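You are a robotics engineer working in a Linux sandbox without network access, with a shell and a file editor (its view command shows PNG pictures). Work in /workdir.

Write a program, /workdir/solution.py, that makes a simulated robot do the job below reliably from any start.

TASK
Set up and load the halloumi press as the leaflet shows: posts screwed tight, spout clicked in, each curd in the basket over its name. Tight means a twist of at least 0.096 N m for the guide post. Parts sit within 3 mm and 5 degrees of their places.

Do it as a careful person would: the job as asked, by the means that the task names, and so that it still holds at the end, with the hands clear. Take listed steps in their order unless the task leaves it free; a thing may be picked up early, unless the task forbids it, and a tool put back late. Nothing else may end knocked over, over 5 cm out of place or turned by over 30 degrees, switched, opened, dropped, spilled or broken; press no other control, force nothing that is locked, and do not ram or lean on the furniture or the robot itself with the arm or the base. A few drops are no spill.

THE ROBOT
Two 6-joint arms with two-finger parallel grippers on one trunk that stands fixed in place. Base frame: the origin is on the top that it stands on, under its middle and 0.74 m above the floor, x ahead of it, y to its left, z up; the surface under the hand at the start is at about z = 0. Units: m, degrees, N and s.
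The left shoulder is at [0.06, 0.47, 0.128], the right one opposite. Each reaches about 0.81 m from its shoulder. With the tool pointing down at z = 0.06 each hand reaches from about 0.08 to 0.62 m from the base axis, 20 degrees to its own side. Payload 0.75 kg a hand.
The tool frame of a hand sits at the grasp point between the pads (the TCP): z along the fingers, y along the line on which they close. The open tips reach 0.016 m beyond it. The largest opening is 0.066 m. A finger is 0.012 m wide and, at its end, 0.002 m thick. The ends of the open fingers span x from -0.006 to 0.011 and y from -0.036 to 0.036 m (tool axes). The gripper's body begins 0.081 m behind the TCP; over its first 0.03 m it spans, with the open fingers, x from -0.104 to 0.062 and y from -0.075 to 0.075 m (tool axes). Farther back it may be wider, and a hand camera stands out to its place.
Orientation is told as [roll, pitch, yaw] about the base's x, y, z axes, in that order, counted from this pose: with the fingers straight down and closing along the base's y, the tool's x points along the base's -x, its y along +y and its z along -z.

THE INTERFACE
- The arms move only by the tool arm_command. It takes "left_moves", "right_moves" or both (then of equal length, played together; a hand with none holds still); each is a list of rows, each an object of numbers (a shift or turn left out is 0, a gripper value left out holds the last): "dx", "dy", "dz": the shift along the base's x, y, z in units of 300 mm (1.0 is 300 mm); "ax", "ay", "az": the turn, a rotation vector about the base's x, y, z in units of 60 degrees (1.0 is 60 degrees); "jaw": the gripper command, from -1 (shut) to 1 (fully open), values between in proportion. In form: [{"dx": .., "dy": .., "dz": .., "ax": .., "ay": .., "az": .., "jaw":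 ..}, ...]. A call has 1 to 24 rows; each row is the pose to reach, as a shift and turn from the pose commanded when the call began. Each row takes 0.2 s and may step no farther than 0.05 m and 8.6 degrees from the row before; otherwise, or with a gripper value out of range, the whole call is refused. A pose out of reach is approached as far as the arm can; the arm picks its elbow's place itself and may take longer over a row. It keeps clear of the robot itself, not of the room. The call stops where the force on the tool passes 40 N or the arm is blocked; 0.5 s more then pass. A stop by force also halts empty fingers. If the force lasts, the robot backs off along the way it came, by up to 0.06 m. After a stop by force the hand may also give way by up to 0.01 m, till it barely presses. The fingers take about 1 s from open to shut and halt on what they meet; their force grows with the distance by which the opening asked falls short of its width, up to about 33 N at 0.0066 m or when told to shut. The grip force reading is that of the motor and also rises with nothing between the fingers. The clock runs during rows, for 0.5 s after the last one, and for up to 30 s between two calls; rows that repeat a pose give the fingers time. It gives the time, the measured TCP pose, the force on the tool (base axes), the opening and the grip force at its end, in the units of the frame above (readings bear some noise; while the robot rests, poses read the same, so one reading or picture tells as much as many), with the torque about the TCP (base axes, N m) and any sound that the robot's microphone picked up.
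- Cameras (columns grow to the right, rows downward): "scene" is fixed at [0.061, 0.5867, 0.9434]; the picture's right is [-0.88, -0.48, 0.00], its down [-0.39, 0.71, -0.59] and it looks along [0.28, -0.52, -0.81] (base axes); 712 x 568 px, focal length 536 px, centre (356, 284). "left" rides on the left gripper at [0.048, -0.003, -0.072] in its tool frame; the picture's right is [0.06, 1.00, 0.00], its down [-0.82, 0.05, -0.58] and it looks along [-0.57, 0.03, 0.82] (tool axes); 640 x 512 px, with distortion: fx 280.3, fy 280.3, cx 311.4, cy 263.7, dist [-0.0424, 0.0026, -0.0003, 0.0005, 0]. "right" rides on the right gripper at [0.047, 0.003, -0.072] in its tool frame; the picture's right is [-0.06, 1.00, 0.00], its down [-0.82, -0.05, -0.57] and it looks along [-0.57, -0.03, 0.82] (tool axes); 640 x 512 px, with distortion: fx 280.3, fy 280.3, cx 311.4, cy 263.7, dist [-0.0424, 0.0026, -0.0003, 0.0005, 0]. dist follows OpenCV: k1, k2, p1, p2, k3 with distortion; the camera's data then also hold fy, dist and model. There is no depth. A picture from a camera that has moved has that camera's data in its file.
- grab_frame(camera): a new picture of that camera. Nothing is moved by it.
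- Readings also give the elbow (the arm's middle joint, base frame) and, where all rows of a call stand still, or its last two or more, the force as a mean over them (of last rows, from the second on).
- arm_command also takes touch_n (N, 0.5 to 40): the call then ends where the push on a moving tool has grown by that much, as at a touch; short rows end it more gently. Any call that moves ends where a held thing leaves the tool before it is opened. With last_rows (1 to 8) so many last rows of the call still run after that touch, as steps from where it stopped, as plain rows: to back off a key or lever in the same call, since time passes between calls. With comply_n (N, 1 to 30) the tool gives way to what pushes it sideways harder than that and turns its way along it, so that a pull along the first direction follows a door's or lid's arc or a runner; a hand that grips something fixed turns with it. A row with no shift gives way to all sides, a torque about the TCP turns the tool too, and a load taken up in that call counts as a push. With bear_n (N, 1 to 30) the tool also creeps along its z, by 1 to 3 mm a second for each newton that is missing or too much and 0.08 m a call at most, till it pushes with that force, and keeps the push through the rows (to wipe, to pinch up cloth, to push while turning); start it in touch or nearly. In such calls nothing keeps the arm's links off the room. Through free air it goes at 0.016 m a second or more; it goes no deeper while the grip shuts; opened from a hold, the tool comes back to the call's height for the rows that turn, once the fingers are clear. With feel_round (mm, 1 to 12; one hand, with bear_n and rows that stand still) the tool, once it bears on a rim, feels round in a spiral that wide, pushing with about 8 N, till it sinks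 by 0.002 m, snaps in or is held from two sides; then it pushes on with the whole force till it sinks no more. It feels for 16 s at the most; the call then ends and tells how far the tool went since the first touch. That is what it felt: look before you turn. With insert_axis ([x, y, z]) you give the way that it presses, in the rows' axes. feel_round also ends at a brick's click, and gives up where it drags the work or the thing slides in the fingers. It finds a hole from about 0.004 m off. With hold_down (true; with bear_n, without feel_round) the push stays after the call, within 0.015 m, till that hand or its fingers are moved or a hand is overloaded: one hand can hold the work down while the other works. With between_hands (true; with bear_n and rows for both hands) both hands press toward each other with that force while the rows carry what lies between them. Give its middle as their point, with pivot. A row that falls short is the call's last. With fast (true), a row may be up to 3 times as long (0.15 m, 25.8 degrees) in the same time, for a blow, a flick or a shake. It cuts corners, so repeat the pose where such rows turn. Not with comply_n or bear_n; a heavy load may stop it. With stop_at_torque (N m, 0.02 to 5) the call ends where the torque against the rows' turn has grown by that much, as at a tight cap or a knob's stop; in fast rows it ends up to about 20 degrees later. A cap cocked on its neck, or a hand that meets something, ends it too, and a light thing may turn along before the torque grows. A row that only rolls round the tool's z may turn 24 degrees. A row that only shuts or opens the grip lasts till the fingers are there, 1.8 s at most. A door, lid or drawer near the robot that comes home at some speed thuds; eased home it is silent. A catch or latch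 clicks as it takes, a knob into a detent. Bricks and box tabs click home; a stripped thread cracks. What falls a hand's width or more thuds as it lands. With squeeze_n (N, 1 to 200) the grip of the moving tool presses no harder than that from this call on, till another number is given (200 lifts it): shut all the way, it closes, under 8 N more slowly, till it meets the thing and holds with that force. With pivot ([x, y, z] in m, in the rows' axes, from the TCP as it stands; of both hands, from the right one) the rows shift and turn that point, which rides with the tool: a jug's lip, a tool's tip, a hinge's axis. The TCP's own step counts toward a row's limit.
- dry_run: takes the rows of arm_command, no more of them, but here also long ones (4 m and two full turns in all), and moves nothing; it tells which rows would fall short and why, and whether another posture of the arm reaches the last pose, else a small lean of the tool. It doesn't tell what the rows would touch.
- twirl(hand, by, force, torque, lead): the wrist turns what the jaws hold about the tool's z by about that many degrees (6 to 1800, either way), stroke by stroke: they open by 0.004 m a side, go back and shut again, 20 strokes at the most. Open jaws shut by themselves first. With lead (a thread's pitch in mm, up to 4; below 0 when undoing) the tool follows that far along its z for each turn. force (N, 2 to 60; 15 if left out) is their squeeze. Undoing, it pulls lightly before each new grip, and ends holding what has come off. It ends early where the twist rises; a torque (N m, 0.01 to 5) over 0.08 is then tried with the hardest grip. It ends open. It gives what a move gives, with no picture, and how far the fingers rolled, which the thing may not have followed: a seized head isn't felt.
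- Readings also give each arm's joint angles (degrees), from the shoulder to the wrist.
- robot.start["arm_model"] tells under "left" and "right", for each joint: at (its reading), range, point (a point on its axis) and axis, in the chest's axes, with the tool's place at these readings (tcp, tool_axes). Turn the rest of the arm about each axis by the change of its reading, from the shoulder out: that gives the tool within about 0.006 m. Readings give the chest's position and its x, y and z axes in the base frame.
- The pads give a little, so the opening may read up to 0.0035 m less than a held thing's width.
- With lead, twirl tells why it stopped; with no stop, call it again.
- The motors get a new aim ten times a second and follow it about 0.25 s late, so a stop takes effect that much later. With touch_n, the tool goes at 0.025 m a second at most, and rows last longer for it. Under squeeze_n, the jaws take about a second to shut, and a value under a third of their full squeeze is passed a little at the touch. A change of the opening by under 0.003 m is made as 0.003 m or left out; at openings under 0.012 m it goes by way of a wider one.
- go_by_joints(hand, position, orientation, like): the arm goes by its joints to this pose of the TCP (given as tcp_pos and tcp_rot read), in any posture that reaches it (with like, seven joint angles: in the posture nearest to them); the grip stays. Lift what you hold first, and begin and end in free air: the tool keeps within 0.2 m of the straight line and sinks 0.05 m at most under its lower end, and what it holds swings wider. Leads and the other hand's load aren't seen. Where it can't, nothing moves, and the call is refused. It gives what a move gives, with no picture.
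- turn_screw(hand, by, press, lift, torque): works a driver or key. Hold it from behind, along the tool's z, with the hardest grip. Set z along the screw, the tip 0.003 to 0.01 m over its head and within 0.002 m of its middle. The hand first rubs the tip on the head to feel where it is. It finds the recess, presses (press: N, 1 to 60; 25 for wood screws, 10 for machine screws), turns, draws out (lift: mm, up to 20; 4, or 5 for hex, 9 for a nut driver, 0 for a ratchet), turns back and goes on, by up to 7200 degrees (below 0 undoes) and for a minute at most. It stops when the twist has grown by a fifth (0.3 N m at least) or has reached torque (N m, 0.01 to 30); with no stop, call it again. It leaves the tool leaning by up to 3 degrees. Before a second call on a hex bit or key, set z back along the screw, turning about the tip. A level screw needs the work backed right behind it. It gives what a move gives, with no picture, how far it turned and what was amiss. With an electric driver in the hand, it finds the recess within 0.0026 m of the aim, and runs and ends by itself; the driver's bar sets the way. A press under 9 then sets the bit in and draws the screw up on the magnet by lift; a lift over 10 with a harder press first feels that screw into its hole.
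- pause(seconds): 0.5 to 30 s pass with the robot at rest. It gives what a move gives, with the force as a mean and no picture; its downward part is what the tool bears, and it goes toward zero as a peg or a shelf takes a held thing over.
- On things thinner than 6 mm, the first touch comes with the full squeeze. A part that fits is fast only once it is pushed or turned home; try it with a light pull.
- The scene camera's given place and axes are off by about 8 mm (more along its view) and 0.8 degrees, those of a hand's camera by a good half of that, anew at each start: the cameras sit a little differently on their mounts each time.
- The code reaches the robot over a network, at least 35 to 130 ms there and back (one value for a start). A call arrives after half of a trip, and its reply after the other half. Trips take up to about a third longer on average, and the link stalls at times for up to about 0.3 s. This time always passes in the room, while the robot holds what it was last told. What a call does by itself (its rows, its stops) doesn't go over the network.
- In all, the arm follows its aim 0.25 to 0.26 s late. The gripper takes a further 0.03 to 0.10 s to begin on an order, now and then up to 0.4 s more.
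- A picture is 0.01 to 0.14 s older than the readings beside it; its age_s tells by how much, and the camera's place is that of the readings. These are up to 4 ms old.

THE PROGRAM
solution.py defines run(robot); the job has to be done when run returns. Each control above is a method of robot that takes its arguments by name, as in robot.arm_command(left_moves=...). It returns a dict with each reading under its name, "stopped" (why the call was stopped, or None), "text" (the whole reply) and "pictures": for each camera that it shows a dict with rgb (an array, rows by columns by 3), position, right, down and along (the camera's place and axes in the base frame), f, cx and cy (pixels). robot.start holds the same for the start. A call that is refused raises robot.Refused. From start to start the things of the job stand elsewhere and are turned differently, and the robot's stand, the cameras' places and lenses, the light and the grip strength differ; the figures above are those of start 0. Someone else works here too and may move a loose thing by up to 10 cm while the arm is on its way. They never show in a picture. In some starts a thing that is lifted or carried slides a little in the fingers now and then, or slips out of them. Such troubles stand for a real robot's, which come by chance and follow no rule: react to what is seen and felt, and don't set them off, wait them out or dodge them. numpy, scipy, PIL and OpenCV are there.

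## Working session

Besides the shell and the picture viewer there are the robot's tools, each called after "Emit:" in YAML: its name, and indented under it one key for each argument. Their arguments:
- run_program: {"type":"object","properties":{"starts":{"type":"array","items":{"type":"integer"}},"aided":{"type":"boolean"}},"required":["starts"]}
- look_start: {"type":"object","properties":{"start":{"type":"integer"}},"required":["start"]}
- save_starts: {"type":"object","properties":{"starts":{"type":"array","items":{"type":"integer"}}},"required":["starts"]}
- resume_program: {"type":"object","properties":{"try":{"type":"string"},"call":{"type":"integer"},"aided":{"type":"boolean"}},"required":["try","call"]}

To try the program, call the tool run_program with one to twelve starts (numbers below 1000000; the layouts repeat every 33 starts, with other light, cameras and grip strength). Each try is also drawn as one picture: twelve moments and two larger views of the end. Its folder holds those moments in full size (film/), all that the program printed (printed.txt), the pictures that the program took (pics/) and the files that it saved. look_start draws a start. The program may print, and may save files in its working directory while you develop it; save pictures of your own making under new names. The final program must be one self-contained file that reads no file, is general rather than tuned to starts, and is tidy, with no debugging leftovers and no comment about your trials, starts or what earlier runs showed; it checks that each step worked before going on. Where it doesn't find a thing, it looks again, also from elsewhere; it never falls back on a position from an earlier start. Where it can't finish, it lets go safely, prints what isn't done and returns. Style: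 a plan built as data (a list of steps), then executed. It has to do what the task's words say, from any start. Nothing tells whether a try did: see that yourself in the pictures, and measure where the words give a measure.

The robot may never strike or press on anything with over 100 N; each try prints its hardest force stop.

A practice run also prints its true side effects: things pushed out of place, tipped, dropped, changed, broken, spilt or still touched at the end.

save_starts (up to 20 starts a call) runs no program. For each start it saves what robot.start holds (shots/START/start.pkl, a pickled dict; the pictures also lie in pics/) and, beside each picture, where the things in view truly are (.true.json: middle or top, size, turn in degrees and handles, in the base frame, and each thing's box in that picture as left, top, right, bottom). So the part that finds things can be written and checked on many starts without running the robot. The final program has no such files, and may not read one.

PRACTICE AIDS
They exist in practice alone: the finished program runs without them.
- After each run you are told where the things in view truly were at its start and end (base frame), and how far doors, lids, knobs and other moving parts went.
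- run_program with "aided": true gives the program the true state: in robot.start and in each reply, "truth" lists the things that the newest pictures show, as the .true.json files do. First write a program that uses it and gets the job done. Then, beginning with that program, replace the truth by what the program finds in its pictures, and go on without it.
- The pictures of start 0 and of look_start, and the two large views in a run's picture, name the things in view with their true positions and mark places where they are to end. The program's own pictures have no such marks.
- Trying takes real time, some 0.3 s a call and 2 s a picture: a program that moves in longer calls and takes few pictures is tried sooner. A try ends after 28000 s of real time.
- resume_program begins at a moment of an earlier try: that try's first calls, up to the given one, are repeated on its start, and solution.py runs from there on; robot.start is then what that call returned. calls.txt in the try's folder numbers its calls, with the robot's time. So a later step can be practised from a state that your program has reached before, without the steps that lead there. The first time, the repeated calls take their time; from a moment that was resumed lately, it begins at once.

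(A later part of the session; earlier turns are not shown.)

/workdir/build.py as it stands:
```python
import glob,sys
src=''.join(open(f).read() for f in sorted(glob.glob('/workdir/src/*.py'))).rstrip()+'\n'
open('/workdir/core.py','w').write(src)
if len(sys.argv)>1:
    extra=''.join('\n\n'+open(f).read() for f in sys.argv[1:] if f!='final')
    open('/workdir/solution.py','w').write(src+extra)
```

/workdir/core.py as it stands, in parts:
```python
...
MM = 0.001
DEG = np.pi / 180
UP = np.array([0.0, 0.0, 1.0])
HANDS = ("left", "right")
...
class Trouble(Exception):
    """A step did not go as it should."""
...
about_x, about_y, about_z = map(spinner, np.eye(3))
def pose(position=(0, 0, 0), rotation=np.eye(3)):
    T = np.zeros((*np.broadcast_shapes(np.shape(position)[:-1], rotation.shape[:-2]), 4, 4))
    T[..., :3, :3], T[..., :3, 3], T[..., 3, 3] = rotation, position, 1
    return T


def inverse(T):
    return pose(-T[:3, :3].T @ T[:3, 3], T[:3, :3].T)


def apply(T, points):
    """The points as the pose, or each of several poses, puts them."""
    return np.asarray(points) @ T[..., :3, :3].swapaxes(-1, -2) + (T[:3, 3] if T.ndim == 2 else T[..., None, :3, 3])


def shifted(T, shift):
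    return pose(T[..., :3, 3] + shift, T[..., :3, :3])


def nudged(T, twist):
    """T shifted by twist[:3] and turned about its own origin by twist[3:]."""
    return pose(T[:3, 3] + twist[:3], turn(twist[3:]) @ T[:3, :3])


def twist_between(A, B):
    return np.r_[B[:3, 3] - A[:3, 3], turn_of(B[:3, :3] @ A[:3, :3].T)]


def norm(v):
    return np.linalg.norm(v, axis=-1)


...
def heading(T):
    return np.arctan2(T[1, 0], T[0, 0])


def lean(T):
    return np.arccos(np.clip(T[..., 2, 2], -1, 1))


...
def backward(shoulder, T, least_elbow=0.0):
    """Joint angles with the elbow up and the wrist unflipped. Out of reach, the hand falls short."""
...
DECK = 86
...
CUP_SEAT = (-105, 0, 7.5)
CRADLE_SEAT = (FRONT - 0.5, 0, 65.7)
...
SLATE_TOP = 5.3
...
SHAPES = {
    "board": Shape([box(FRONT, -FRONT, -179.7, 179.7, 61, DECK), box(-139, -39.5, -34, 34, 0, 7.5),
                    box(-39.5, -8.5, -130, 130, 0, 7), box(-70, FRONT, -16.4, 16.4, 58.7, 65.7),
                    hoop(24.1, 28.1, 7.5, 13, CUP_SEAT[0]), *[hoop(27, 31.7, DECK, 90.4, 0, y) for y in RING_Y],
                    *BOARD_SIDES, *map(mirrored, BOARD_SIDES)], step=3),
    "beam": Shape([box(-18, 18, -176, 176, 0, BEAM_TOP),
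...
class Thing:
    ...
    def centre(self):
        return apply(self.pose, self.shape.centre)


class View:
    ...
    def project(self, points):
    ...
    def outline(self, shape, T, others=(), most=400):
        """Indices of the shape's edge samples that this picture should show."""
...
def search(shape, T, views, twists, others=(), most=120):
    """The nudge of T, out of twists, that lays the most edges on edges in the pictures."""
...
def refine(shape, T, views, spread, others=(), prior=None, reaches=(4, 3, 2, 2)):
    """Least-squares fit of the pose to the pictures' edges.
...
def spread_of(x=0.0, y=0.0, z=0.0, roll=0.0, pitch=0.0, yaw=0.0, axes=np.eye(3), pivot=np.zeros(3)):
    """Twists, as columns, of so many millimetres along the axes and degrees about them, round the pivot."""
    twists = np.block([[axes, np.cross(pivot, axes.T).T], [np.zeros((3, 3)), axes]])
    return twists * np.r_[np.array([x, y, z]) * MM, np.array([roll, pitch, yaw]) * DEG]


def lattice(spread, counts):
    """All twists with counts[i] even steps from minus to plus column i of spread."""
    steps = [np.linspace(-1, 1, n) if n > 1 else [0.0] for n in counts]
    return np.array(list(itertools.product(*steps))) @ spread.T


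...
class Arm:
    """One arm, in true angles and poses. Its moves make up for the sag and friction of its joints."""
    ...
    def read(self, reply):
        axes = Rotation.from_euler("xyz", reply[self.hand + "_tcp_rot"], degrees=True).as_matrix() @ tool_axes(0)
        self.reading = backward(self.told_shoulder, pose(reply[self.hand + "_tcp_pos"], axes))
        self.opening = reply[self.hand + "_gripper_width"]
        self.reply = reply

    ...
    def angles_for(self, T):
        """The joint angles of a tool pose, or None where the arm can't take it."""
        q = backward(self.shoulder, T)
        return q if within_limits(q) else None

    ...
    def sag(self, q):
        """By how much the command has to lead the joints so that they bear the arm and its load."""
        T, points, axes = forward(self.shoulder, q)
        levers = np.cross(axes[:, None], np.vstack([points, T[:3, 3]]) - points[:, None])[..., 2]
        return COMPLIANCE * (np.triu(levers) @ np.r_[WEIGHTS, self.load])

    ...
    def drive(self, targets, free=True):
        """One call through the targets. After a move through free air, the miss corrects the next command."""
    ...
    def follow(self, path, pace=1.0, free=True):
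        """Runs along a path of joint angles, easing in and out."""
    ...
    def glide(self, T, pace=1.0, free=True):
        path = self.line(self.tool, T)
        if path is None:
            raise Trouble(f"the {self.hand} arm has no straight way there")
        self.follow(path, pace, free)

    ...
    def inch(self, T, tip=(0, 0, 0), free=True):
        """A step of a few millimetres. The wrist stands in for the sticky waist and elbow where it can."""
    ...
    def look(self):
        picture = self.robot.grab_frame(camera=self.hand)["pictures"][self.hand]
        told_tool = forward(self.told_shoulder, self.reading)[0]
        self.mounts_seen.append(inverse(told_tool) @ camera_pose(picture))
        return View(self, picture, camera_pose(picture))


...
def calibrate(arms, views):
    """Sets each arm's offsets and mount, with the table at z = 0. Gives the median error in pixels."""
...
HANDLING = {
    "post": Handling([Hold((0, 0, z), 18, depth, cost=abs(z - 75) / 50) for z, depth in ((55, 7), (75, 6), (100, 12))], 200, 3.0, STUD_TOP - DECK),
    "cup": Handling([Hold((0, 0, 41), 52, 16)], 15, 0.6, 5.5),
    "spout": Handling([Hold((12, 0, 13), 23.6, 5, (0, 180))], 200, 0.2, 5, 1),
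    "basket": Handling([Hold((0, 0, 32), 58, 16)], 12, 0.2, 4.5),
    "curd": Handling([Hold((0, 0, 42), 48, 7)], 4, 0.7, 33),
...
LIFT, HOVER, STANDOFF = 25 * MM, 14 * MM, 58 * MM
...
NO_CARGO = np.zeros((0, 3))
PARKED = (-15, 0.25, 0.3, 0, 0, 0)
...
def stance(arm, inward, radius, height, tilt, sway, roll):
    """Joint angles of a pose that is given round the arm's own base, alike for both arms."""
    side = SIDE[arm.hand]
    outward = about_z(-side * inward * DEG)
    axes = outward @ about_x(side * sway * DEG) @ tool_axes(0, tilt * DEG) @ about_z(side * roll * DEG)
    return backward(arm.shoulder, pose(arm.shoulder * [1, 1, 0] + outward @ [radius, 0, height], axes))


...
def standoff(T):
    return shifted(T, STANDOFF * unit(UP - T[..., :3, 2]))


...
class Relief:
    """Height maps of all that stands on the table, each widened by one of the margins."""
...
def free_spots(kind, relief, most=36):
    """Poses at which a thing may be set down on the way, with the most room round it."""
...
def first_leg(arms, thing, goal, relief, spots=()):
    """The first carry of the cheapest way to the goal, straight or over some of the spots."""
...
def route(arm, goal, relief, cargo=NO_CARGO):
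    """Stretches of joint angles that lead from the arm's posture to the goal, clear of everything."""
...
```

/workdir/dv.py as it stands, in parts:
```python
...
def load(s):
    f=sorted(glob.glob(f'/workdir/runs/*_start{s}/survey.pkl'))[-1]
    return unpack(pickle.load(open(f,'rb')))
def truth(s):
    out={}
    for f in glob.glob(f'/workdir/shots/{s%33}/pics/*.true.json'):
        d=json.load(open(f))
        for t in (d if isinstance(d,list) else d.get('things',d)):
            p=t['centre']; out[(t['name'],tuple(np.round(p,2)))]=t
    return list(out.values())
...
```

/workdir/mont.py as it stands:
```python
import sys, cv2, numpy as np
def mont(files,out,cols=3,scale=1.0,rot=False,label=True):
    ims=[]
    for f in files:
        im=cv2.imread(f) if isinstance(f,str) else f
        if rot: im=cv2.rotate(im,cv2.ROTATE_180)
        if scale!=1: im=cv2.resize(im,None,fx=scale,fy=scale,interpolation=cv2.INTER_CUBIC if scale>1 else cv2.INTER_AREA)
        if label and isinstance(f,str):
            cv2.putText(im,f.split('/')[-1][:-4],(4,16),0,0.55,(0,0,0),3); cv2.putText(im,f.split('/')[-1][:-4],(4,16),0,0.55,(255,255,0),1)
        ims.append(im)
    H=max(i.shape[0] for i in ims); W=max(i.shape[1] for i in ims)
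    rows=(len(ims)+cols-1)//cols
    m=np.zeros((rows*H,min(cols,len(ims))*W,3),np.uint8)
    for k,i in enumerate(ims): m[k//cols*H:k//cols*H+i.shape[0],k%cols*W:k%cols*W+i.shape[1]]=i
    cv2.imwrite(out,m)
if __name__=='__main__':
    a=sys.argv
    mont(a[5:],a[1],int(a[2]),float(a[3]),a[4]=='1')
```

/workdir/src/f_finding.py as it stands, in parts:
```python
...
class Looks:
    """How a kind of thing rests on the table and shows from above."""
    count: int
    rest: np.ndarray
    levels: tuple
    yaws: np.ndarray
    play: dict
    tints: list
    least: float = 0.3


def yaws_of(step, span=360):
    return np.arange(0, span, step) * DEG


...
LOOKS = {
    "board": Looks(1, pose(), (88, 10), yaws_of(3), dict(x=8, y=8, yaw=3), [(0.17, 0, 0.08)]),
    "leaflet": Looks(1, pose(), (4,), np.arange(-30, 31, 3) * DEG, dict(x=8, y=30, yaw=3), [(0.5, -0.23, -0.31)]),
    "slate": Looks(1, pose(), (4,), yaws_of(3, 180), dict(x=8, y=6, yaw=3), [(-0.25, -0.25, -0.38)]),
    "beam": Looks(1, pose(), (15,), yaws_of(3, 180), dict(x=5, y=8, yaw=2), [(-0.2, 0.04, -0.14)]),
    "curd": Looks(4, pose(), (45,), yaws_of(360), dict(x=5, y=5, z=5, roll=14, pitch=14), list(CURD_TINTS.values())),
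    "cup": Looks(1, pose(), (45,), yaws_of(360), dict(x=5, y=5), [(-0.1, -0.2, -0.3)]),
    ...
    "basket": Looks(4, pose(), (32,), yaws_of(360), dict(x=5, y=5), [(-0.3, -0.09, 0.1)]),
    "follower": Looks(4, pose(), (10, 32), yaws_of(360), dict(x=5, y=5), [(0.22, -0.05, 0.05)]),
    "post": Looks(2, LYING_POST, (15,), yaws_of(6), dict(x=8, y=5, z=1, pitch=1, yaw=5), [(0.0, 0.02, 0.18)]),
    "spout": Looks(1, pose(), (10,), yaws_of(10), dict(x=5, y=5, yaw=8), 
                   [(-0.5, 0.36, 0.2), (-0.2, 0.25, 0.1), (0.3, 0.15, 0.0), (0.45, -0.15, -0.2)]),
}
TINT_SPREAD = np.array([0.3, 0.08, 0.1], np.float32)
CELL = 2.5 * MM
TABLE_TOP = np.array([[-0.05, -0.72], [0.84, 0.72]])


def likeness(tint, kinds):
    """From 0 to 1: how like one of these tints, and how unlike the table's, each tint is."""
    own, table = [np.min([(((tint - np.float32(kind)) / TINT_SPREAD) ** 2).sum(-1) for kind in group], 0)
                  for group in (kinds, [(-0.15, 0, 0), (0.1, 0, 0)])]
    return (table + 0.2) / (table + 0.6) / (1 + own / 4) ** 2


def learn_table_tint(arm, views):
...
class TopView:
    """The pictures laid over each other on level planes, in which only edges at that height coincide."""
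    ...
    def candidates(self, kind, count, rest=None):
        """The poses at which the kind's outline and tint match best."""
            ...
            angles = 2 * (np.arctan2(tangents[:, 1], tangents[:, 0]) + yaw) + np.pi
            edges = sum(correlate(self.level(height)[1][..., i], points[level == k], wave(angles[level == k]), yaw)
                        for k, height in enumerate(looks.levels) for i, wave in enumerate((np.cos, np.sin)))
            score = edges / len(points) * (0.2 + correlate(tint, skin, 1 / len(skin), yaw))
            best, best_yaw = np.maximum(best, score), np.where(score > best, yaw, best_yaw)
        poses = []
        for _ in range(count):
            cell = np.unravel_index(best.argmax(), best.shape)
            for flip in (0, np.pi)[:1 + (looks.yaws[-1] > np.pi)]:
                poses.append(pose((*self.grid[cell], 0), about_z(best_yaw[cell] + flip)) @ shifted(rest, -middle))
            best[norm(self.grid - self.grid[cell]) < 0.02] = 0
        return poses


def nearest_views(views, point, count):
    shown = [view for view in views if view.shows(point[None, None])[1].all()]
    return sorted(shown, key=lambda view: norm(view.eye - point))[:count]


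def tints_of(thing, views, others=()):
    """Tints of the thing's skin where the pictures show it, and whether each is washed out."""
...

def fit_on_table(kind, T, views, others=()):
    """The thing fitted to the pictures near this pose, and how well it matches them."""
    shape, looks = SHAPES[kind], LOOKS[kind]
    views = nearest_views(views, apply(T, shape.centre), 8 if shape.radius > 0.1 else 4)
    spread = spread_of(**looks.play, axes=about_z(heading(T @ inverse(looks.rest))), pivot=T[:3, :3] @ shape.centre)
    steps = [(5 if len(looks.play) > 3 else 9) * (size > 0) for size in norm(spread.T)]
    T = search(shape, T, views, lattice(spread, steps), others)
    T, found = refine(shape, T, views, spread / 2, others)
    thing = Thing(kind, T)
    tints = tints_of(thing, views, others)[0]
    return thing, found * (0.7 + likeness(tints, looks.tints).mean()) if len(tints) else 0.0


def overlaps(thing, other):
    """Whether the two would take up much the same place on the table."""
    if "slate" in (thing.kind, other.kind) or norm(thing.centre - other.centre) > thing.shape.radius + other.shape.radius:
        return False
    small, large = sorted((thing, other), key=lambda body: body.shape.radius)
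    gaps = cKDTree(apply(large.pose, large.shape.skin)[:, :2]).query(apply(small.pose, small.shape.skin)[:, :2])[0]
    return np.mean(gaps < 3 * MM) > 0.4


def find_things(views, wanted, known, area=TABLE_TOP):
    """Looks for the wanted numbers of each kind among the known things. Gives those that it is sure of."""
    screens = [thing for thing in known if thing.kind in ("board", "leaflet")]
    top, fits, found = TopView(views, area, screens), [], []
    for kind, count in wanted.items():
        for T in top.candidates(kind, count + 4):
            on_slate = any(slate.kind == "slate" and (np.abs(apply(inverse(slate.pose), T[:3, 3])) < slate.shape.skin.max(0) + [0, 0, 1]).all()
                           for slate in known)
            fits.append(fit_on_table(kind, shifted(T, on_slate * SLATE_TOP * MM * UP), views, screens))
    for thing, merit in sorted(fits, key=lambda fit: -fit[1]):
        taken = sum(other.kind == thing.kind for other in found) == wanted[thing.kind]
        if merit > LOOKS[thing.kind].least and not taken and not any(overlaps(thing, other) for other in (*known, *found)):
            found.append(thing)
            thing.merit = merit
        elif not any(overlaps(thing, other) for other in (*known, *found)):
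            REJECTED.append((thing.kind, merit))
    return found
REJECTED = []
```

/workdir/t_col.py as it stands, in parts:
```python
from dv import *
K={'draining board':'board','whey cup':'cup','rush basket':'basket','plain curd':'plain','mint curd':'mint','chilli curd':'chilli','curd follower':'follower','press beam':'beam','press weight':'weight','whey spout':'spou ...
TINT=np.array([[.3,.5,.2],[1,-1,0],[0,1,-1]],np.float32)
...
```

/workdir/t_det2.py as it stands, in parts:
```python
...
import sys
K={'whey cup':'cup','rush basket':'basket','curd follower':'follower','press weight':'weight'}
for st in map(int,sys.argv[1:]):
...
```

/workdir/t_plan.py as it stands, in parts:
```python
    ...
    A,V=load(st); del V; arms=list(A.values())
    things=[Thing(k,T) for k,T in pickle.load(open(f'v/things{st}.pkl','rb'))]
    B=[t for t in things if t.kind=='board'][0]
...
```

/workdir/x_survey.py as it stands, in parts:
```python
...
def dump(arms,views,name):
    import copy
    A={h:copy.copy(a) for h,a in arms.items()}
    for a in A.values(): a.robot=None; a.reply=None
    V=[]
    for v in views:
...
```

```bash
cd /workdir && head -5 runs/014_start0/calls.txt | cut -c1-200; tail -2 runs/014_start0/calls.txt | cut -c1-200; python3 - <<'E'
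s=open('src/f_finding.py').read()
s=s.replace("    least: float = 0.3\n","")
s=s.replace("CELL = 2.5 * MM\n","CELL = 2.5 * MM\nLEAST_MERIT = {\"leaflet\": 0.2, \"slate\": 0.3, \"board\": 0.3}\n")
s=s.replace("""        if merit > LOOKS[thing.kind].least and not taken and not any(overlaps(thing, other) for other in (*known, *found)):
            found.append(thing)
            thing.merit = merit
        elif not any(overlaps(thing, other) for other in (*known, *found)):
            REJECTED.append((thing.kind, merit))
    return found
REJECTED = []""","""        if merit > LEAST_MERIT.get(thing.kind, 0.45) and not taken and not any(overlaps(thing, other) for other in known + found):
            found.append(thing)
    return found
""")
s=s.replace("for flip in (0, np.pi)[:1 + (looks.yaws[-1] > np.pi)]:","for flip in (0, np.pi)[:1 + (kind in (\"post\", \"spout\"))]:")
s=s.replace('''"curd": Looks(4, pose(), (45,), yaws_of(360), dict(x=5, y=5, z=5, roll=14, pitch=14), list''','''"curd": Looks(4, pose(), (45,), yaws_of(360), dict(x=5, y=5), list''')
old=s[s.index("def fit_on_table("):s.index("def overlaps(")]
new='''def share_on_slate(kind, T, others):
    """How much of the thing's underside lies over the slate."""
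    skin = apply(T, SHAPES[kind].skin)
    underside = skin[skin[:, 2] < skin[:, 2].min() + 8 * MM]
    return max([np.mean((np.abs(apply(inverse(slate.pose), underside)) < slate.shape.skin.max(0) + 2 * MM)[:, :2].all(1))
                for slate in others if slate.kind == "slate"], default=0.0)


def fit_on_table(kind, T, views, others=()):
    """The thing fitted to the pictures near this pose, and how well it matches them."""
    shape, looks = SHAPES[kind], LOOKS[kind]
    views = nearest_views(views, apply(T, shape.centre), 8 if shape.radius > 0.1 else 4)
    play = looks.play | (dict(z=4, roll=14, pitch=14) if share_on_slate(kind, T, others) else {})
    spread = spread_of(**play, axes=about_z(heading(T @ inverse(looks.rest))), pivot=T[:3, :3] @ shape.centre)
    steps = [(5 if len(play) > 3 else 9) * (size > 0) for size in norm(spread.T)]
    T = search(shape, T, views, lattice(spread, steps), others)
    T, found = refine(shape, T, views, spread / 2, others)
    thing = Thing(kind, T)
    tints = tints_of(thing, views, others)[0]
    return thing, found * (0.7 + likeness(tints, looks.tints).mean()) if len(tints) else 0.0


'''
s=s.replace(old,new)
old=s[s.index("    screens = [thing for thing in known if thing.kind in"):s.index("    for thing, merit in sorted(fits")]
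new='''    screens = [thing for thing in known if thing.kind in ("board", "leaflet", "slate")]
    top, fits, found = TopView(views, area, screens), [], []
    for kind, count in wanted.items():
        for T in top.candidates(kind, count + 4):
            raised = SLATE_TOP * MM * min(1, 2 * share_on_slate(kind, T, screens))
            fits.append(fit_on_table(kind, shifted(T, raised * UP), views, screens))
'''
s=s.replace(old,new)
s=s.replace('''dict(x=5, y=5, yaw=8), \n''','''dict(x=5, y=5, yaw=8),\n''')
open('src/f_finding.py','w').write(s.lstrip('\n'))
s=open('src/e_calibration.py').read().rstrip()+'\n\n\n'
open('src/e_calibration.py','w').write(s)
E
cat > t_det.py <<'E'
from dv import *
import sys
K={'draining board':'board','whey cup':'cup','rush basket':'basket','plain curd':'curd','mint curd':'curd','chilli curd':'curd','curd follower':'follower','press beam':'beam','press weight':'weight','whey spout':'spout','guide post':'post'}
FITS=[]; _f=core.fit_on_table
def fit(*a,**k):
    r=_f(*a,**k); FITS.append(r); return r
core.fit_on_table=fit
for st in map(int,sys.argv[1:]):
    A,V=load(st); TR=truth(st); t0=time.time(); FITS.clear()
    for a in A.values(): a.table_tint=np.zeros(3,np.float32); learn_table_tint(a,[v for v in V if v.arm is a])
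    known=find_things(V,dict(board=1,leaflet=1,slate=1),[])
    known+=find_things(V,{k:L.count for k,L in LOOKS.items() if k not in('board','leaflet','slate')},known)
    M=dict(FITS)
    miss=[x['name'] for x in TR if min([norm(np.array(x['centre'])[:2]-t.centre[:2]) for t in known if t.kind==K[x['name']]]+[1])>.016]
    rej=[(t.kind,m) for t,m in FITS if t not in known and (t.kind=='board' or not any(overlaps(t,o) for o in known))]
    print(st,'%.0fs'%(time.time()-t0),'MISS' if miss else '',*miss,' '.join('%s %d %.2f/%.2f'%(k[:4],sum(t.kind==k for t in known),min([M[t] for t in known if t.kind==k]+[9]),max([m for kk,m in rej if kk==k]+[0])) for k in LOOKS),'yaw %.0f'%np.degrees(heading(known[[t.kind for t in known].index('board')].pose)),'curds',*['%.0f/%.0f'%(t.pose[2,3]*1e3,lean(t.pose)/DEG) for t in known if t.kind=='curd'],flush=True)
    pickle.dump([(t.kind,t.pose) for t in known],open(f'v/things{st}.pkl','wb'))
E
python3 build.py; export OMP_NUM_THREADS=1 OPENBLAS_NUM_THREADS=1; (python3 t_det.py 0 1 2 3 5 7 9 > v/o1.txt &  python3 t_det.py 11 14 17 20 24 28 32 > v/o2.txt; wait); cat v/o1.txt v/o2.txt
```

```text
1 3.8 s arm_command
2 7.7 s arm_command
3 12.5 s arm_command
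4 15.5 s arm_command
5 15.6 s grab_frame
56 132.2 s arm_command
57 133.8 s arm_command
0 25s  boar 1 0.94/0.57 leaf 1 0.95/0.00 slat 1 0.93/0.85 beam 1 0.91/0.00 curd 4 0.74/0.00 cup 1 1.09/0.00 weig 2 1.08/0.00 bask 4 0.77/0.00 foll 4 0.80/0.00 post 2 0.89/0.00 spou 1 1.00/0.00 yaw 0 curds 0/0 -0/0 0/0 0/0
1 25s  boar 1 0.90/0.57 leaf 1 0.96/0.00 slat 1 1.05/0.91 beam 1 0.93/0.00 curd 4 0.76/0.00 cup 1 0.96/0.00 weig 2 0.99/0.31 bask 4 0.73/0.00 foll 4 0.91/0.00 post 2 0.83/0.00 spou 1 1.04/0.42 yaw 3 curds 8/1 7/1 0/0 0/0
2 24s  boar 1 0.74/0.51 leaf 1 0.83/0.00 slat 1 0.82/0.77 beam 1 0.85/0.00 curd 4 0.72/0.00 cup 1 0.81/0.00 weig 2 0.81/0.00 bask 4 0.67/0.00 foll 4 0.74/0.00 post 2 0.92/0.00 spou 1 0.82/0.00 yaw 6 curds 5/0 -0/0 -0/0 3/13
3 24s  boar 1 0.88/0.55 leaf 1 1.05/0.00 slat 1 1.07/1.01 beam 1 0.85/0.00 curd 4 0.62/0.00 cup 1 1.02/0.00 weig 2 1.03/0.00 bask 4 0.76/0.00 foll 4 0.82/0.00 post 2 0.98/0.00 spou 1 1.09/0.25 yaw -2 curds 0/0 0/0 0/0 0/0
5 24s  boar 1 0.91/0.54 leaf 1 0.62/0.00 slat 1 0.89/0.85 beam 1 0.97/0.00 curd 4 0.64/0.00 cup 1 1.14/0.00 weig 2 1.06/0.00 bask 4 0.82/0.00 foll 4 0.68/0.00 post 2 0.92/0.00 spou 1 0.82/0.55 yaw -4 curds 0/0 0/0 -0/0 0/0
7 23s  boar 1 0.73/0.45 leaf 1 0.66/0.00 slat 1 0.90/0.81 beam 1 0.79/0.00 curd 4 0.60/0.00 cup 1 0.86/0.00 weig 2 0.70/0.00 bask 4 0.67/0.00 foll 4 0.81/0.00 post 2 0.91/0.00 spou 1 0.99/0.49 yaw 7 curds 0/0 0/0 0/0 0/0
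9 23s  boar 1 0.74/0.47 leaf 1 0.83/0.00 slat 1 1.02/1.02 beam 1 0.82/0.00 curd 4 0.70/0.00 cup 1 1.08/0.00 weig 2 0.98/0.00 bask 4 0.72/0.00 foll 4 0.75/0.00 post 2 1.06/0.00 spou 1 0.80/0.45 yaw -0 curds 7/0 0/0 0/0 0/0
11 24s  boar 1 0.96/0.59 leaf 1 0.89/0.00 slat 1 1.11/1.03 beam 1 0.97/0.00 curd 4 0.81/0.00 cup 1 1.11/0.00 weig 2 1.06/0.32 bask 4 0.77/0.00 foll 4 0.82/0.00 post 2 0.85/0.00 spou 1 1.09/0.38 yaw -0 curds -0/0 0/0 -0/0 0/0
14 24s  boar 1 0.71/0.53 leaf 1 0.78/0.00 slat 1 0.71/0.70 beam 1 0.70/0.00 curd 4 0.63/0.00 cup 1 1.02/0.00 weig 2 0.81/0.00 bask 4 0.69/0.00 foll 4 0.81/0.00 post 2 0.82/0.00 spou 1 0.98/0.53 yaw 4 curds -0/0 -0/0 -0/0 -0/0
17 23s  boar 1 0.72/0.53 leaf 1 0.76/0.00 slat 1 1.12/1.00 beam 1 0.87/0.00 curd 4 0.72/0.00 cup 1 0.93/0.00 weig 2 1.02/0.00 bask 4 0.67/0.00 foll 4 0.73/0.00 post 2 0.92/0.00 spou 1 0.78/0.53 yaw -5 curds -0/0 -0/0 6/1 0/0
20 24s  boar 1 0.79/0.50 leaf 1 0.90/0.00 slat 1 0.75/0.66 beam 1 0.86/0.00 curd 4 0.71/0.00 cup 1 1.00/0.00 weig 2 0.99/0.00 bask 4 0.65/0.00 foll 4 0.86/0.00 post 2 0.81/0.00 spou 1 0.94/0.00 yaw 0 curds 0/0 6/0 0/0 0/0
24 23s  boar 1 0.92/0.59 leaf 1 0.80/0.00 slat 1 1.20/1.01 beam 1 0.97/0.00 curd 4 0.76/0.00 cup 1 0.88/0.00 weig 2 1.04/0.00 bask 4 0.76/0.00 foll 4 0.78/0.00 post 2 0.98/0.00 spou 1 1.00/0.38 yaw 5 curds 6/19 0/0 0/0 0/0
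28 23s  boar 1 0.85/0.55 leaf 1 0.56/0.00 slat 1 0.86/0.84 beam 1 0.93/0.00 curd 4 0.54/0.00 cup 1 1.06/0.00 weig 2 1.08/0.00 bask 4 0.79/0.00 foll 4 0.83/0.00 post 2 1.00/0.00 spou 1 0.95/0.28 yaw -0 curds 0/0 9/2 -0/0 -0/0
32 23s  boar 1 0.89/0.51 leaf 1 1.14/0.00 slat 1 0.85/0.77 beam 1 0.94/0.00 curd 4 0.75/0.00 cup 1 0.98/0.00 weig 2 0.99/0.00 bask 4 0.65/0.00 foll 4 0.89/0.00 post 2 0.93/0.00 spou 1 0.79/0.53 yaw -177 curds -0/0 6/7 -0/0 0/0
```

```bash
cd /workdir && sed -i 's/if share_on_slate(kind, T, others) else {})/if 0 < share_on_slate(kind, T, others) < 0.65 else {})/' src/f_finding.py && cat > src/h_workshop.py <<'E'


# ------------------------------------------------------------------- handling

SURVEY = [(-15, 0.26, 0.28, -8, 0, 25), (-15, 0.40, 0.26, 8, -20, -20), (0, 0.47, 0.24, 10, 0, 0),
          (20, 0.46, 0.25, 8, 18, 25), (17, 0.37, 0.27, 0, 0, -60), (17, 0.24, 0.32, 0, 22, 0),
          (45, 0.25, 0.28, -12, 0, -25), (49, 0.38, 0.29, 12, -22, 15), (45, 0.52, 0.28, 24, 0, -15),
          (70, 0.47, 0.26, 10, 15, 0), (75, 0.38, 0.25, -5, 0, 60), (85, 0.27, 0.29, -5, -18, 0)]
SCENERY = ("board", "leaflet", "slate")


class Workshop:
    """The two arms and what is known of the things on the table."""

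    def __init__(self, robot):
        self.arms, self.things = [Arm(robot, hand) for hand in HANDS], []

    def all_of(self, kind):
        return [thing for thing in self.things if thing.kind == kind]

    def others(self, thing):
        return [other for other in self.things if other is not thing]

    @property
    def board(self):
        return self.all_of("board")[0]

    def survey(self):
        views = []
        for arm in self.arms:
            arm.follow(np.linspace(arm.q, stance(arm, *PARKED)))
        for arm in self.arms:
            for place in SURVEY:
                arm.follow(np.linspace(arm.q, stance(arm, *place)))
                views.append(arm.look())
            arm.follow(np.linspace(arm.q, stance(arm, *PARKED)))
        calibrate(self.arms, views)
        for arm in self.arms:
            learn_table_tint(arm, [view for view in views if view.arm is arm])
        self.things = find_things(views, dict.fromkeys(SCENERY, 1), [])
        self.things += find_things(views, {kind: LOOKS[kind].count for kind in HANDLING}, self.things)

    def travel(self, arm, goal, thing=None):
        """Parks the other arm and takes this one, with the thing that it holds, to these joint angles."""
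        for other in self.arms:
            if other is not arm and np.abs(other.q - stance(other, *PARKED)).max() > 8 * DEG:
                for path in route(other, stance(other, *PARKED), Relief(self.things)):
                    other.follow(path)
        held = inverse(arm.tool) @ thing.pose if thing else None
        for path in route(arm, goal, Relief(self.others(thing)), apply(held, thing.shape.skin[::3]) if thing else NO_CARGO):
            arm.follow(path)
        if thing:
            thing.pose = arm.tool @ held

    def refit(self, thing, views, **play):
        """Fits the thing anew within that play. Tells how much of its outline the pictures bear out."""
        spread = spread_of(**play, pivot=thing.pose[:3, :3] @ thing.shape.centre)
        steps = [(5 if len(play) > 3 else 9) * (size > 0) for size in norm(spread.T)]
        T = search(thing.shape, thing.pose, views, lattice(spread, steps), self.others(thing))
        T, found = refine(thing.shape, T, views, spread / 2, self.others(thing), thing.pose)
        if found > 0.4:
            thing.pose = T
        return found

    def fit_in_hand(self, arm, thing, grasp, view):
        """Finds how the thing lies in the fingers."""
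        tool = arm.tool
        frame = dict(axes=tool[:3, :3], pivot=apply(tool, grasp.pinch) - thing.pose[:3, 3])
        T = search(thing.shape, thing.pose, [view], lattice(spread_of(x=4, z=4, pitch=10, **frame), (9, 1, 9, 1, 11, 1)))
        T, found = refine(thing.shape, T, [view], spread_of(2, 0.5, 2, 1, 4, 1, **frame), (), thing.pose)
        if found < 0.3:
            raise Trouble(f"the {thing.kind} isn't seen in the fingers")
        thing.pose = T

    def take(self, thing, leg):
        arm, grasp, handling = leg.arm, leg.grasp, HANDLING[thing.kind]
        arm.grip(grasp.opening)
        self.travel(arm, backward(arm.shoulder, standoff(thing.pose @ grasp.tool)))
        if self.refit(thing, [arm.look()], x=4, y=4, yaw=4 * (len(LOOKS[thing.kind].yaws) > 1)) < 0.4:
            raise Trouble(f"the {thing.kind} isn't where it was")
        T = thing.pose @ grasp.tool
        near = nudged(T, 0.42 * twist_between(T, standoff(T)))
        arm.glide(near, 0.5)
        arm.settle(near, grasp.pinch)
        arm.glide(shifted(T, 1.5 * MM * UP), 0.25)
        arm.settle(T, grasp.pinch, MM)
        arm.grip(0, handling.squeeze)
        if not -5 * MM < arm.opening - grasp.width < 2 * MM:
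            raise Trouble(f"the fingers didn't close on the {thing.kind}")
        held = inverse(arm.tool) @ thing.pose
        held[1, 3] -= apply(held @ grasp.tool, grasp.pinch)[1]
        arm.load = handling.weight
        arm.glide(shifted(arm.tool, LIFT * UP), 0.3)
        thing.pose = arm.tool @ held
        self.fit_in_hand(arm, thing, grasp, arm.look())

    def lower(self, arm, T, foot):
        """Lowers the tool to T, pressing a little if need be. Gives by how much it stays above."""
        arm.glide(T, 0.15, free=False)
        for push in (2, 4, 6):
            if -arm.miss(T, foot)[2] > 0.7 * MM:
                arm.inch(shifted(T, -push * MM * UP), foot, free=False)
        return -arm.miss(T, foot)[2]

    def bring(self, thing, leg):
        """Carries the thing to its target and lowers it there. Gives by how much it stays above."""
        arm, entry = leg.arm, HANDLING[thing.kind].entry * MM * leg.final
        hover = shifted(leg.target, (entry + HOVER) * UP) @ inverse(thing.pose) @ arm.tool
        self.travel(arm, backward(arm.shoulder, hover), thing)
        self.fit_in_hand(arm, thing, leg.grasp, arm.look())
        held = inverse(arm.tool) @ thing.pose
        seat, foot = leg.target @ inverse(held), held[:3, 3]
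        above = shifted(seat, (entry + 5 * MM) * UP)
        arm.glide(above, 0.3)
        arm.settle(above, foot)
        for height in [*np.arange(entry - 5 * MM, 3 * MM, -12 * MM), 0]:
            gap = height + self.lower(arm, shifted(seat, height * UP), foot)
            thing.pose = arm.tool @ held
            if gap > height + 2.5 * MM:
                break
        return gap

    def let_go(self, arm, opening):
        arm.load = 0.0
        arm.send([arm.reading + arm.sag(arm.reading)] * 2)
        arm.grip(opening)
        arm.glide(standoff(arm.tool), 0.3)
E
cat > x_dev.py <<'E'
# ---- dev harness
import pickle, os, re, time, copy, traceback
np.set_printoptions(precision=1,suppress=True,linewidth=190)
START=int(re.search(r'start(\d+)',os.getcwd()).group(1)) if 'start' in os.getcwd() else -1
RUN=os.path.basename(os.getcwd())
S6=np.repeat([1e3,1/DEG],3)
class Counted:
    def __init__(s,robot,n=0): s.__dict__.update(r=robot,n=n,start=robot.start,Refused=robot.Refused)
    def __getattr__(s,k):
        f=getattr(s.r,k)
        def g(*a,**kw):
            s.__dict__['n']+=1; return f(*a,**kw)
        return g
ROBOT=None
def say(*a): print('[%d]'%ROBOT.n,*a,flush=True)
def save(shop,label=''):
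    os.makedirs('/workdir/state',exist_ok=True)
    d=dict(arms=[{k:v for k,v in a.__dict__.items() if k not in('robot','reply')} for a in shop.arms],things=[dict(t.__dict__) for t in shop.things],extra={k:v for k,v in shop.__dict__.items() if k not in('arms','things')})
    pickle.dump(d,open(f'/workdir/state/{RUN}_{ROBOT.n}.pkl','wb')); say('SAVED',label)
def restore(robot,run,n):
    global ROBOT
    ROBOT=Counted(robot,n); d=pickle.load(open(f'/workdir/state/{run}_{n}.pkl','rb'))
    shop=Workshop.__new__(Workshop); shop.arms=[]; shop.__dict__.update(d['extra'])
    for s in d['arms']:
        a=Arm.__new__(Arm); a.__dict__.update(s); a.robot=ROBOT; a.reply=robot.start; shop.arms.append(a)
    shop.things=[Thing(**t) for t in d['things']]
    return shop
def fresh(robot):
    global ROBOT
    ROBOT=Counted(robot); return Workshop(ROBOT)
def overlay(v,items,name,others=()):
    P=[v.project(apply(T,s.points[v.outline(s,T,others)])) for s,T in items]
    A=np.vstack(P) if sum(map(len,P)) else np.array([[320,256.]])
    half=int(np.clip(np.ptp(A,axis=0).max()/2+35,90,256)); c=(A.min(0)+A.max(0))/2
    x0=int(np.clip(c[0]-half,0,640-2*half)); y0=int(np.clip(c[1]-half,0,512-2*half)); scale=260/half
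    im=cv2.resize(v.rgb[y0:y0+2*half,x0:x0+2*half,::-1],(520,520),interpolation=cv2.INTER_CUBIC)
    for p in P:
        for u in (p-[x0,y0]+.5)*scale-.5: cv2.circle(im,(int(round(u[0]*8)),int(round(u[1]*8))),5,(255,255,0),-1,cv2.LINE_AA,3)
    os.makedirs('ov',exist_ok=True); cv2.imwrite(f'ov/{name}.jpg',cv2.rotate(im,cv2.ROTATE_180))
QUIET=[True]
_refine=refine
def refine(shape,T,views,spread,others=(),prior=None,**k):
    U,found=_refine(shape,T,views,spread,others,prior,**k)
    if prior is not None:
        kind=[k for k,s in SHAPES.items() if s is shape][0]; caller=traceback.extract_stack()[-2].name
        d=twist_between(prior,U); A=views[0].tool[:3,:3] if caller=='fit_in_hand' else np.eye(3)
        say('   ',caller,kind,'found %.2f'%found,'moved',np.r_[(apply(U,shape.centre)-apply(prior,shape.centre))@A,d[3:]@A]*S6)
        overlay(views[-1],[(shape,U)],'%04d_%s_%s'%(ROBOT.n,kind,caller),others)
    return U,found
def state(a): return 'w %.1f f %.1f F %s M %s'%(a.opening*1e3,a.reply[a.hand+'_finger_force'],np.array(a.reply[a.hand+'_wrist_force']),a.reply[a.hand+'_moment'])
_send=Arm.send
def send(a,c,**o):
    _send(a,c,**o); txt=a.reply['text']
    for line in txt.split('\n'):
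        if re.search('sound|click|thud|crack|left the|slip|slid|stopped|short|heard',line,re.I) and not re.match('stopped: None',line): say('   !!',line[:200])
Arm.send=send
_grip=Arm.grip
def grip(a,o,*s,**k):
    _grip(a,o,*s,**k)
    if o==0: say('    grip',state(a))
Arm.grip=grip
_settle=Arm.settle
def settle(a,T,tip=(0,0,0),*r,**k):
    m0=a.miss(T,tip); n=ROBOT.n; _settle(a,T,tip,*r,**k); say('    settle',m0[:3]*1e3,'->',a.miss(T,tip)*S6,'in',ROBOT.n-n)
Arm.settle=settle
_lower=Workshop.lower
def lower(s,a,T,foot,*r,**k):
    n=ROBOT.n; g=_lower(s,a,T,foot,*r,**k); say('    lower',a.miss(T,foot)*S6,'in',ROBOT.n-n,state(a)); return g
Workshop.lower=lower
def describe(t,leg): say(t.kind,t.flavour,t.centre*1e3,leg.arm.hand,'tilt %.0f/%.0f'%(lean(-t.pose@leg.grasp.tool)/DEG,lean(-leg.target@leg.grasp.tool)/DEG),'pinch',apply(leg.grasp.tool,leg.grasp.pinch)*1e3,'cost %.1f'%leg.cost,'->',leg.target[:3,3]*1e3,'final' if leg.final else '')
E
cat > x_e1.py <<'E'
def simple(shop,kind,seat,yaw=0):
    goal=shop.board.pose@pose(np.array(seat)*MM,about_z(yaw))
    c=[t for t in shop.all_of(kind) if not t.placed]
    t=min(c,key=lambda t:(first_leg(shop.arms,t,goal,Relief(shop.others(t))).cost,abs(t.centre[1])))
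    for n in range(3):
        rel=Relief(shop.others(t)); leg=first_leg(shop.arms,t,goal,rel)
        if leg.cost>12: leg=first_leg(shop.arms,t,goal,rel,free_spots(kind,rel))
        describe(t,leg)
        try: shop.take(t,leg)
        except Trouble as e:
            say('TROUBLE',e); shop.let_go(leg.arm,leg.grasp.opening); t.placed=True; return
        say('    lifted',state(leg.arm))
        gap=shop.bring(t,leg); say('    gap %.1f'%(gap*1e3))
        if kind=='spout' and leg.final:
            save(shop,'spout held')
            a=leg.arm; T=a.tool
            for F in (5,10,15,20,25):
                a.load=-F; a.drive(np.array([a.angles_for(T)]),False); say('    push',F,twist_between(T,a.tool)*S6,state(a))
        shop.let_go(leg.arm,leg.grasp.opening)
        t.pose=leg.target.copy()
        shop.refit(t,[leg.arm.look()],x=3,y=3,z=3,roll=4,pitch=4)
        save(shop)
        if leg.final: break
    t.placed=True
def run(robot):
    shop=fresh(robot); shop.survey(); save(shop,'surveyed')
    simple(shop,'cup',CUP_SEAT); simple(shop,'spout',CRADLE_SEAT,np.pi)
    for k,z in (('basket',DECK),('curd',DECK+3+2),('follower',DECK+47)):
        for y in (33,-33): simple(shop,k,(0,y,z))
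E
python3 build.py x_dev.py x_e1.py && python3 -c "import solution"
```

```text
(no output)
```

Emit:
run_program:
  starts: [0]

```text
start 0: the program ran to its end; ended at 588 s after 257 calls; force stops 0; side effects: none; picture: runs/015_start0/film.png
truly, at the start (base frame, m): draining board middle [0.38, -0.047, 0.048], turned -90.0 degrees; whey cup middle [0.281, -0.529, 0.023], turned 87.0 degrees; rush basket middle [0.28, 0.264, 0.018], turned 64.0 degrees; plain curd middle [0.272, -0.384, 0.022], turned 71.0 degrees; curd follower middle [0.547, 0.263, 0.015], turned 32.0 degrees; rush basket middle [0.165, 0.239, 0.018], turned 116.0 degrees; mint curd middle [0.156, -0.302, 0.022], turned -140.0 degrees; curd follower middle [0.433, 0.327, 0.015], turned -145.0 degrees; rush basket middle [0.187, 0.356, 0.018], turned -160.0 degrees; plain curd middle [0.711, -0.398, 0.022], turned -105.0 degrees; curd follower middle [0.644, 0.276, 0.015], turned -104.0 degrees; rush basket middle [0.43, 0.202, 0.018], turned 147.0 degrees; chilli curd middle [0.462, -0.403, 0.022], turned -178.0 degrees; curd follower middle [0.567, 0.356, 0.015], turned -12.0 degrees; press beam middle [0.238, -0.02, 0.028], turned -92.0 degrees; press weight middle [0.46, -0.502, 0.015], turned 145.0 degrees
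truly, at the end (base frame, m): draining board middle [0.38, -0.047, 0.048], turned -90.0 degrees; rush basket middle [0.42, -0.015, 0.103], turned -57.0 degrees; plain curd middle [0.42, -0.013, 0.111], turned 41.0 degrees; curd follower middle [0.547, 0.263, 0.015], turned 32.0 degrees; rush basket middle [0.421, -0.08, 0.103], turned -157.0 degrees; mint curd middle [0.422, -0.08, 0.111], turned -65.0 degrees; curd follower middle [0.42, -0.014, 0.148], turned -85.0 degrees; rush basket middle [0.187, 0.356, 0.018], turned -160.0 degrees; plain curd middle [0.711, -0.398, 0.022], turned -105.0 degrees; curd follower middle [0.644, 0.276, 0.015], turned -104.0 degrees; rush basket middle [0.43, 0.202, 0.018], turned 147.0 degrees; chilli curd middle [0.462, -0.403, 0.022], turned -178.0 degrees; curd follower middle [0.419, -0.079, 0.148], turned 36.0 degrees; press beam middle [0.238, -0.02, 0.028], turned -92.0 degrees; press weight middle [0.46, -0.502, 0.015], turned 145.0 degrees; press weight middle [0.372, -0.381, 0.015], turned -141.0 degrees
_in_hand curd found 0.72 moved [ 0.4 -0.2  0.1  0.   0.1  0. ]
[196]     settle [ 0.7 -0.8 -0.7] -> [ 0.6 -0.1  0.6  0.2 -0.2  0.1] in 1
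[197]     lower [ 0.6  1.2  1.1  0.4 -0.1 -0.2] in 1 w 47.7 f 2.9 F [-5.5 -6.3 -4.5] M [0.09, 0.0, 0.05]
[198]     lower [ 0.2  1.3 -0.   0.3  0.  -0. ] in 1 w 47.7 f 2.8 F [-1.9 -2.  -1.7] M [-0.04, 0.13, -0.04]
[200]     lower [ 0.6 -0.2  1.8  0.1 -0.2  0. ] in 2 w 47.7 f 2.9 F [-0.9 -1.5 -2.3] M [-0.08, 0.04, -0.06]
[202]     lower [-0.9 -0.   0.9  0.2  0.  -0. ] in 2 w 47.7 f 2.9 F [-2.6 -2.8 -2.7] M [0.13, -0.02, 0.0]
[202]     gap -0.9
[206]     refit curd found 0.65 moved [ 0.1 -0.5  1.2 -0.1 -1.1 -0. ]
[206] SAVED 
[206] follower  [441.1 327.5  15. ] left tilt 32/32 pinch [ 0. -0. 23.] cost 5.5 -> [426.3 -13.6 133. ] final
[212]     refit follower found 0.85 moved [-0.8 -1.4 -0.   0.  -0.  -0. ]
[213]     settle [0.5 0.1 0.3] -> [ 0.5  0.1  0.3  0.1 -0.   0.2] in 0
[215]     settle [ 0.4 -0.5 -1.8] -> [-0.5 -0.1 -0.3  0.2  0.2 -0.1] in 1
[216]     grip w 16.6 f 19.1 F [0.1 0.1 0.4] M [0.01, 0.11, -0.01]
[218]     fit_in_hand follower found 0.82 moved [-0.7  0.3  0.4 -0.2  0.3  0.2]
[218]     lifted w 16.6 f 18.7 F [ 1.5  0.1 -1.3] M [0.09, -0.1, 0.04]
[221]     fit_in_hand follower found 0.64 moved [ 0.3  0.2 -0.3  0.1  2.7 -0.1]
[226]     settle [ 0.1 -0.9  3.9] -> [ 0.6  0.2 -0.5 -0.1 -0.2  0.2] in 4
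[230]     lower [-0.2  0.4 -1.1  0.  -0.1 -0. ] in 4 w 16.6 f 18.9 F [-4.2  4.   0.2] M [0.06, 0.09, -0.05]
[230]     gap 1.1
[234]     refit follower found 0.84 moved [ 0.3 -0.9  0.3  0.1 -0.2 -0. ]
[234] SAVED 
[234] follower  [574.9 357.2  15. ] left tilt 40/40 pinch [ 0.  0. 23.] cost 6.7 -> [426.7 -79.6 133. ] final
[238]     refit follower found 0.82 moved [ 0.  -2.1  0.   0.  -0.   0. ]
[239]     settle [-0.2  0.3 -1. ] -> [-0.2  0.3 -1.   0.2  0.1  0.1] in 0
[241]     settle [ 1.   0.1 -2.2] -> [-0.4 -0.2 -0.  -0.   0.  -0.1] in 1
[242]     grip w 16.6 f 17.3 F [-0.3 -0.9  0. ] M [0.0, -0.02, 0.03]
[244]     fit_in_hand follower found 0.64 moved [-1.3  0.7 -0.6 -0.4 -1.5  0.3]
[244]     lifted w 16.6 f 17.5 F [-3.1 -0.3 -1.6] M [0.0, -0.12, 0.01]
[249]     fit_in_hand follower found 0.64 moved [ 2.3  0.2  2.8  0.2  0.7 -0.1]
[252]     settle [ 0.2  0.8 -0.4] -> [ 0.   0.  -0.  -0.1  0.2  0. ] in 2
[253]     lower [-0.3 -0.6 -0.2 -0.1  0.1 -0.1] in 1 w 16.6 f 17.8 F [ 1.9 -1.7 -0.4] M [-0.02, -0.08, 0.01]
[253]     gap 0.2
[257]     refit follower found 0.69 moved [-0.6  0.6  0.   0.1  0.1 -0. ]
[257] SAVED
```

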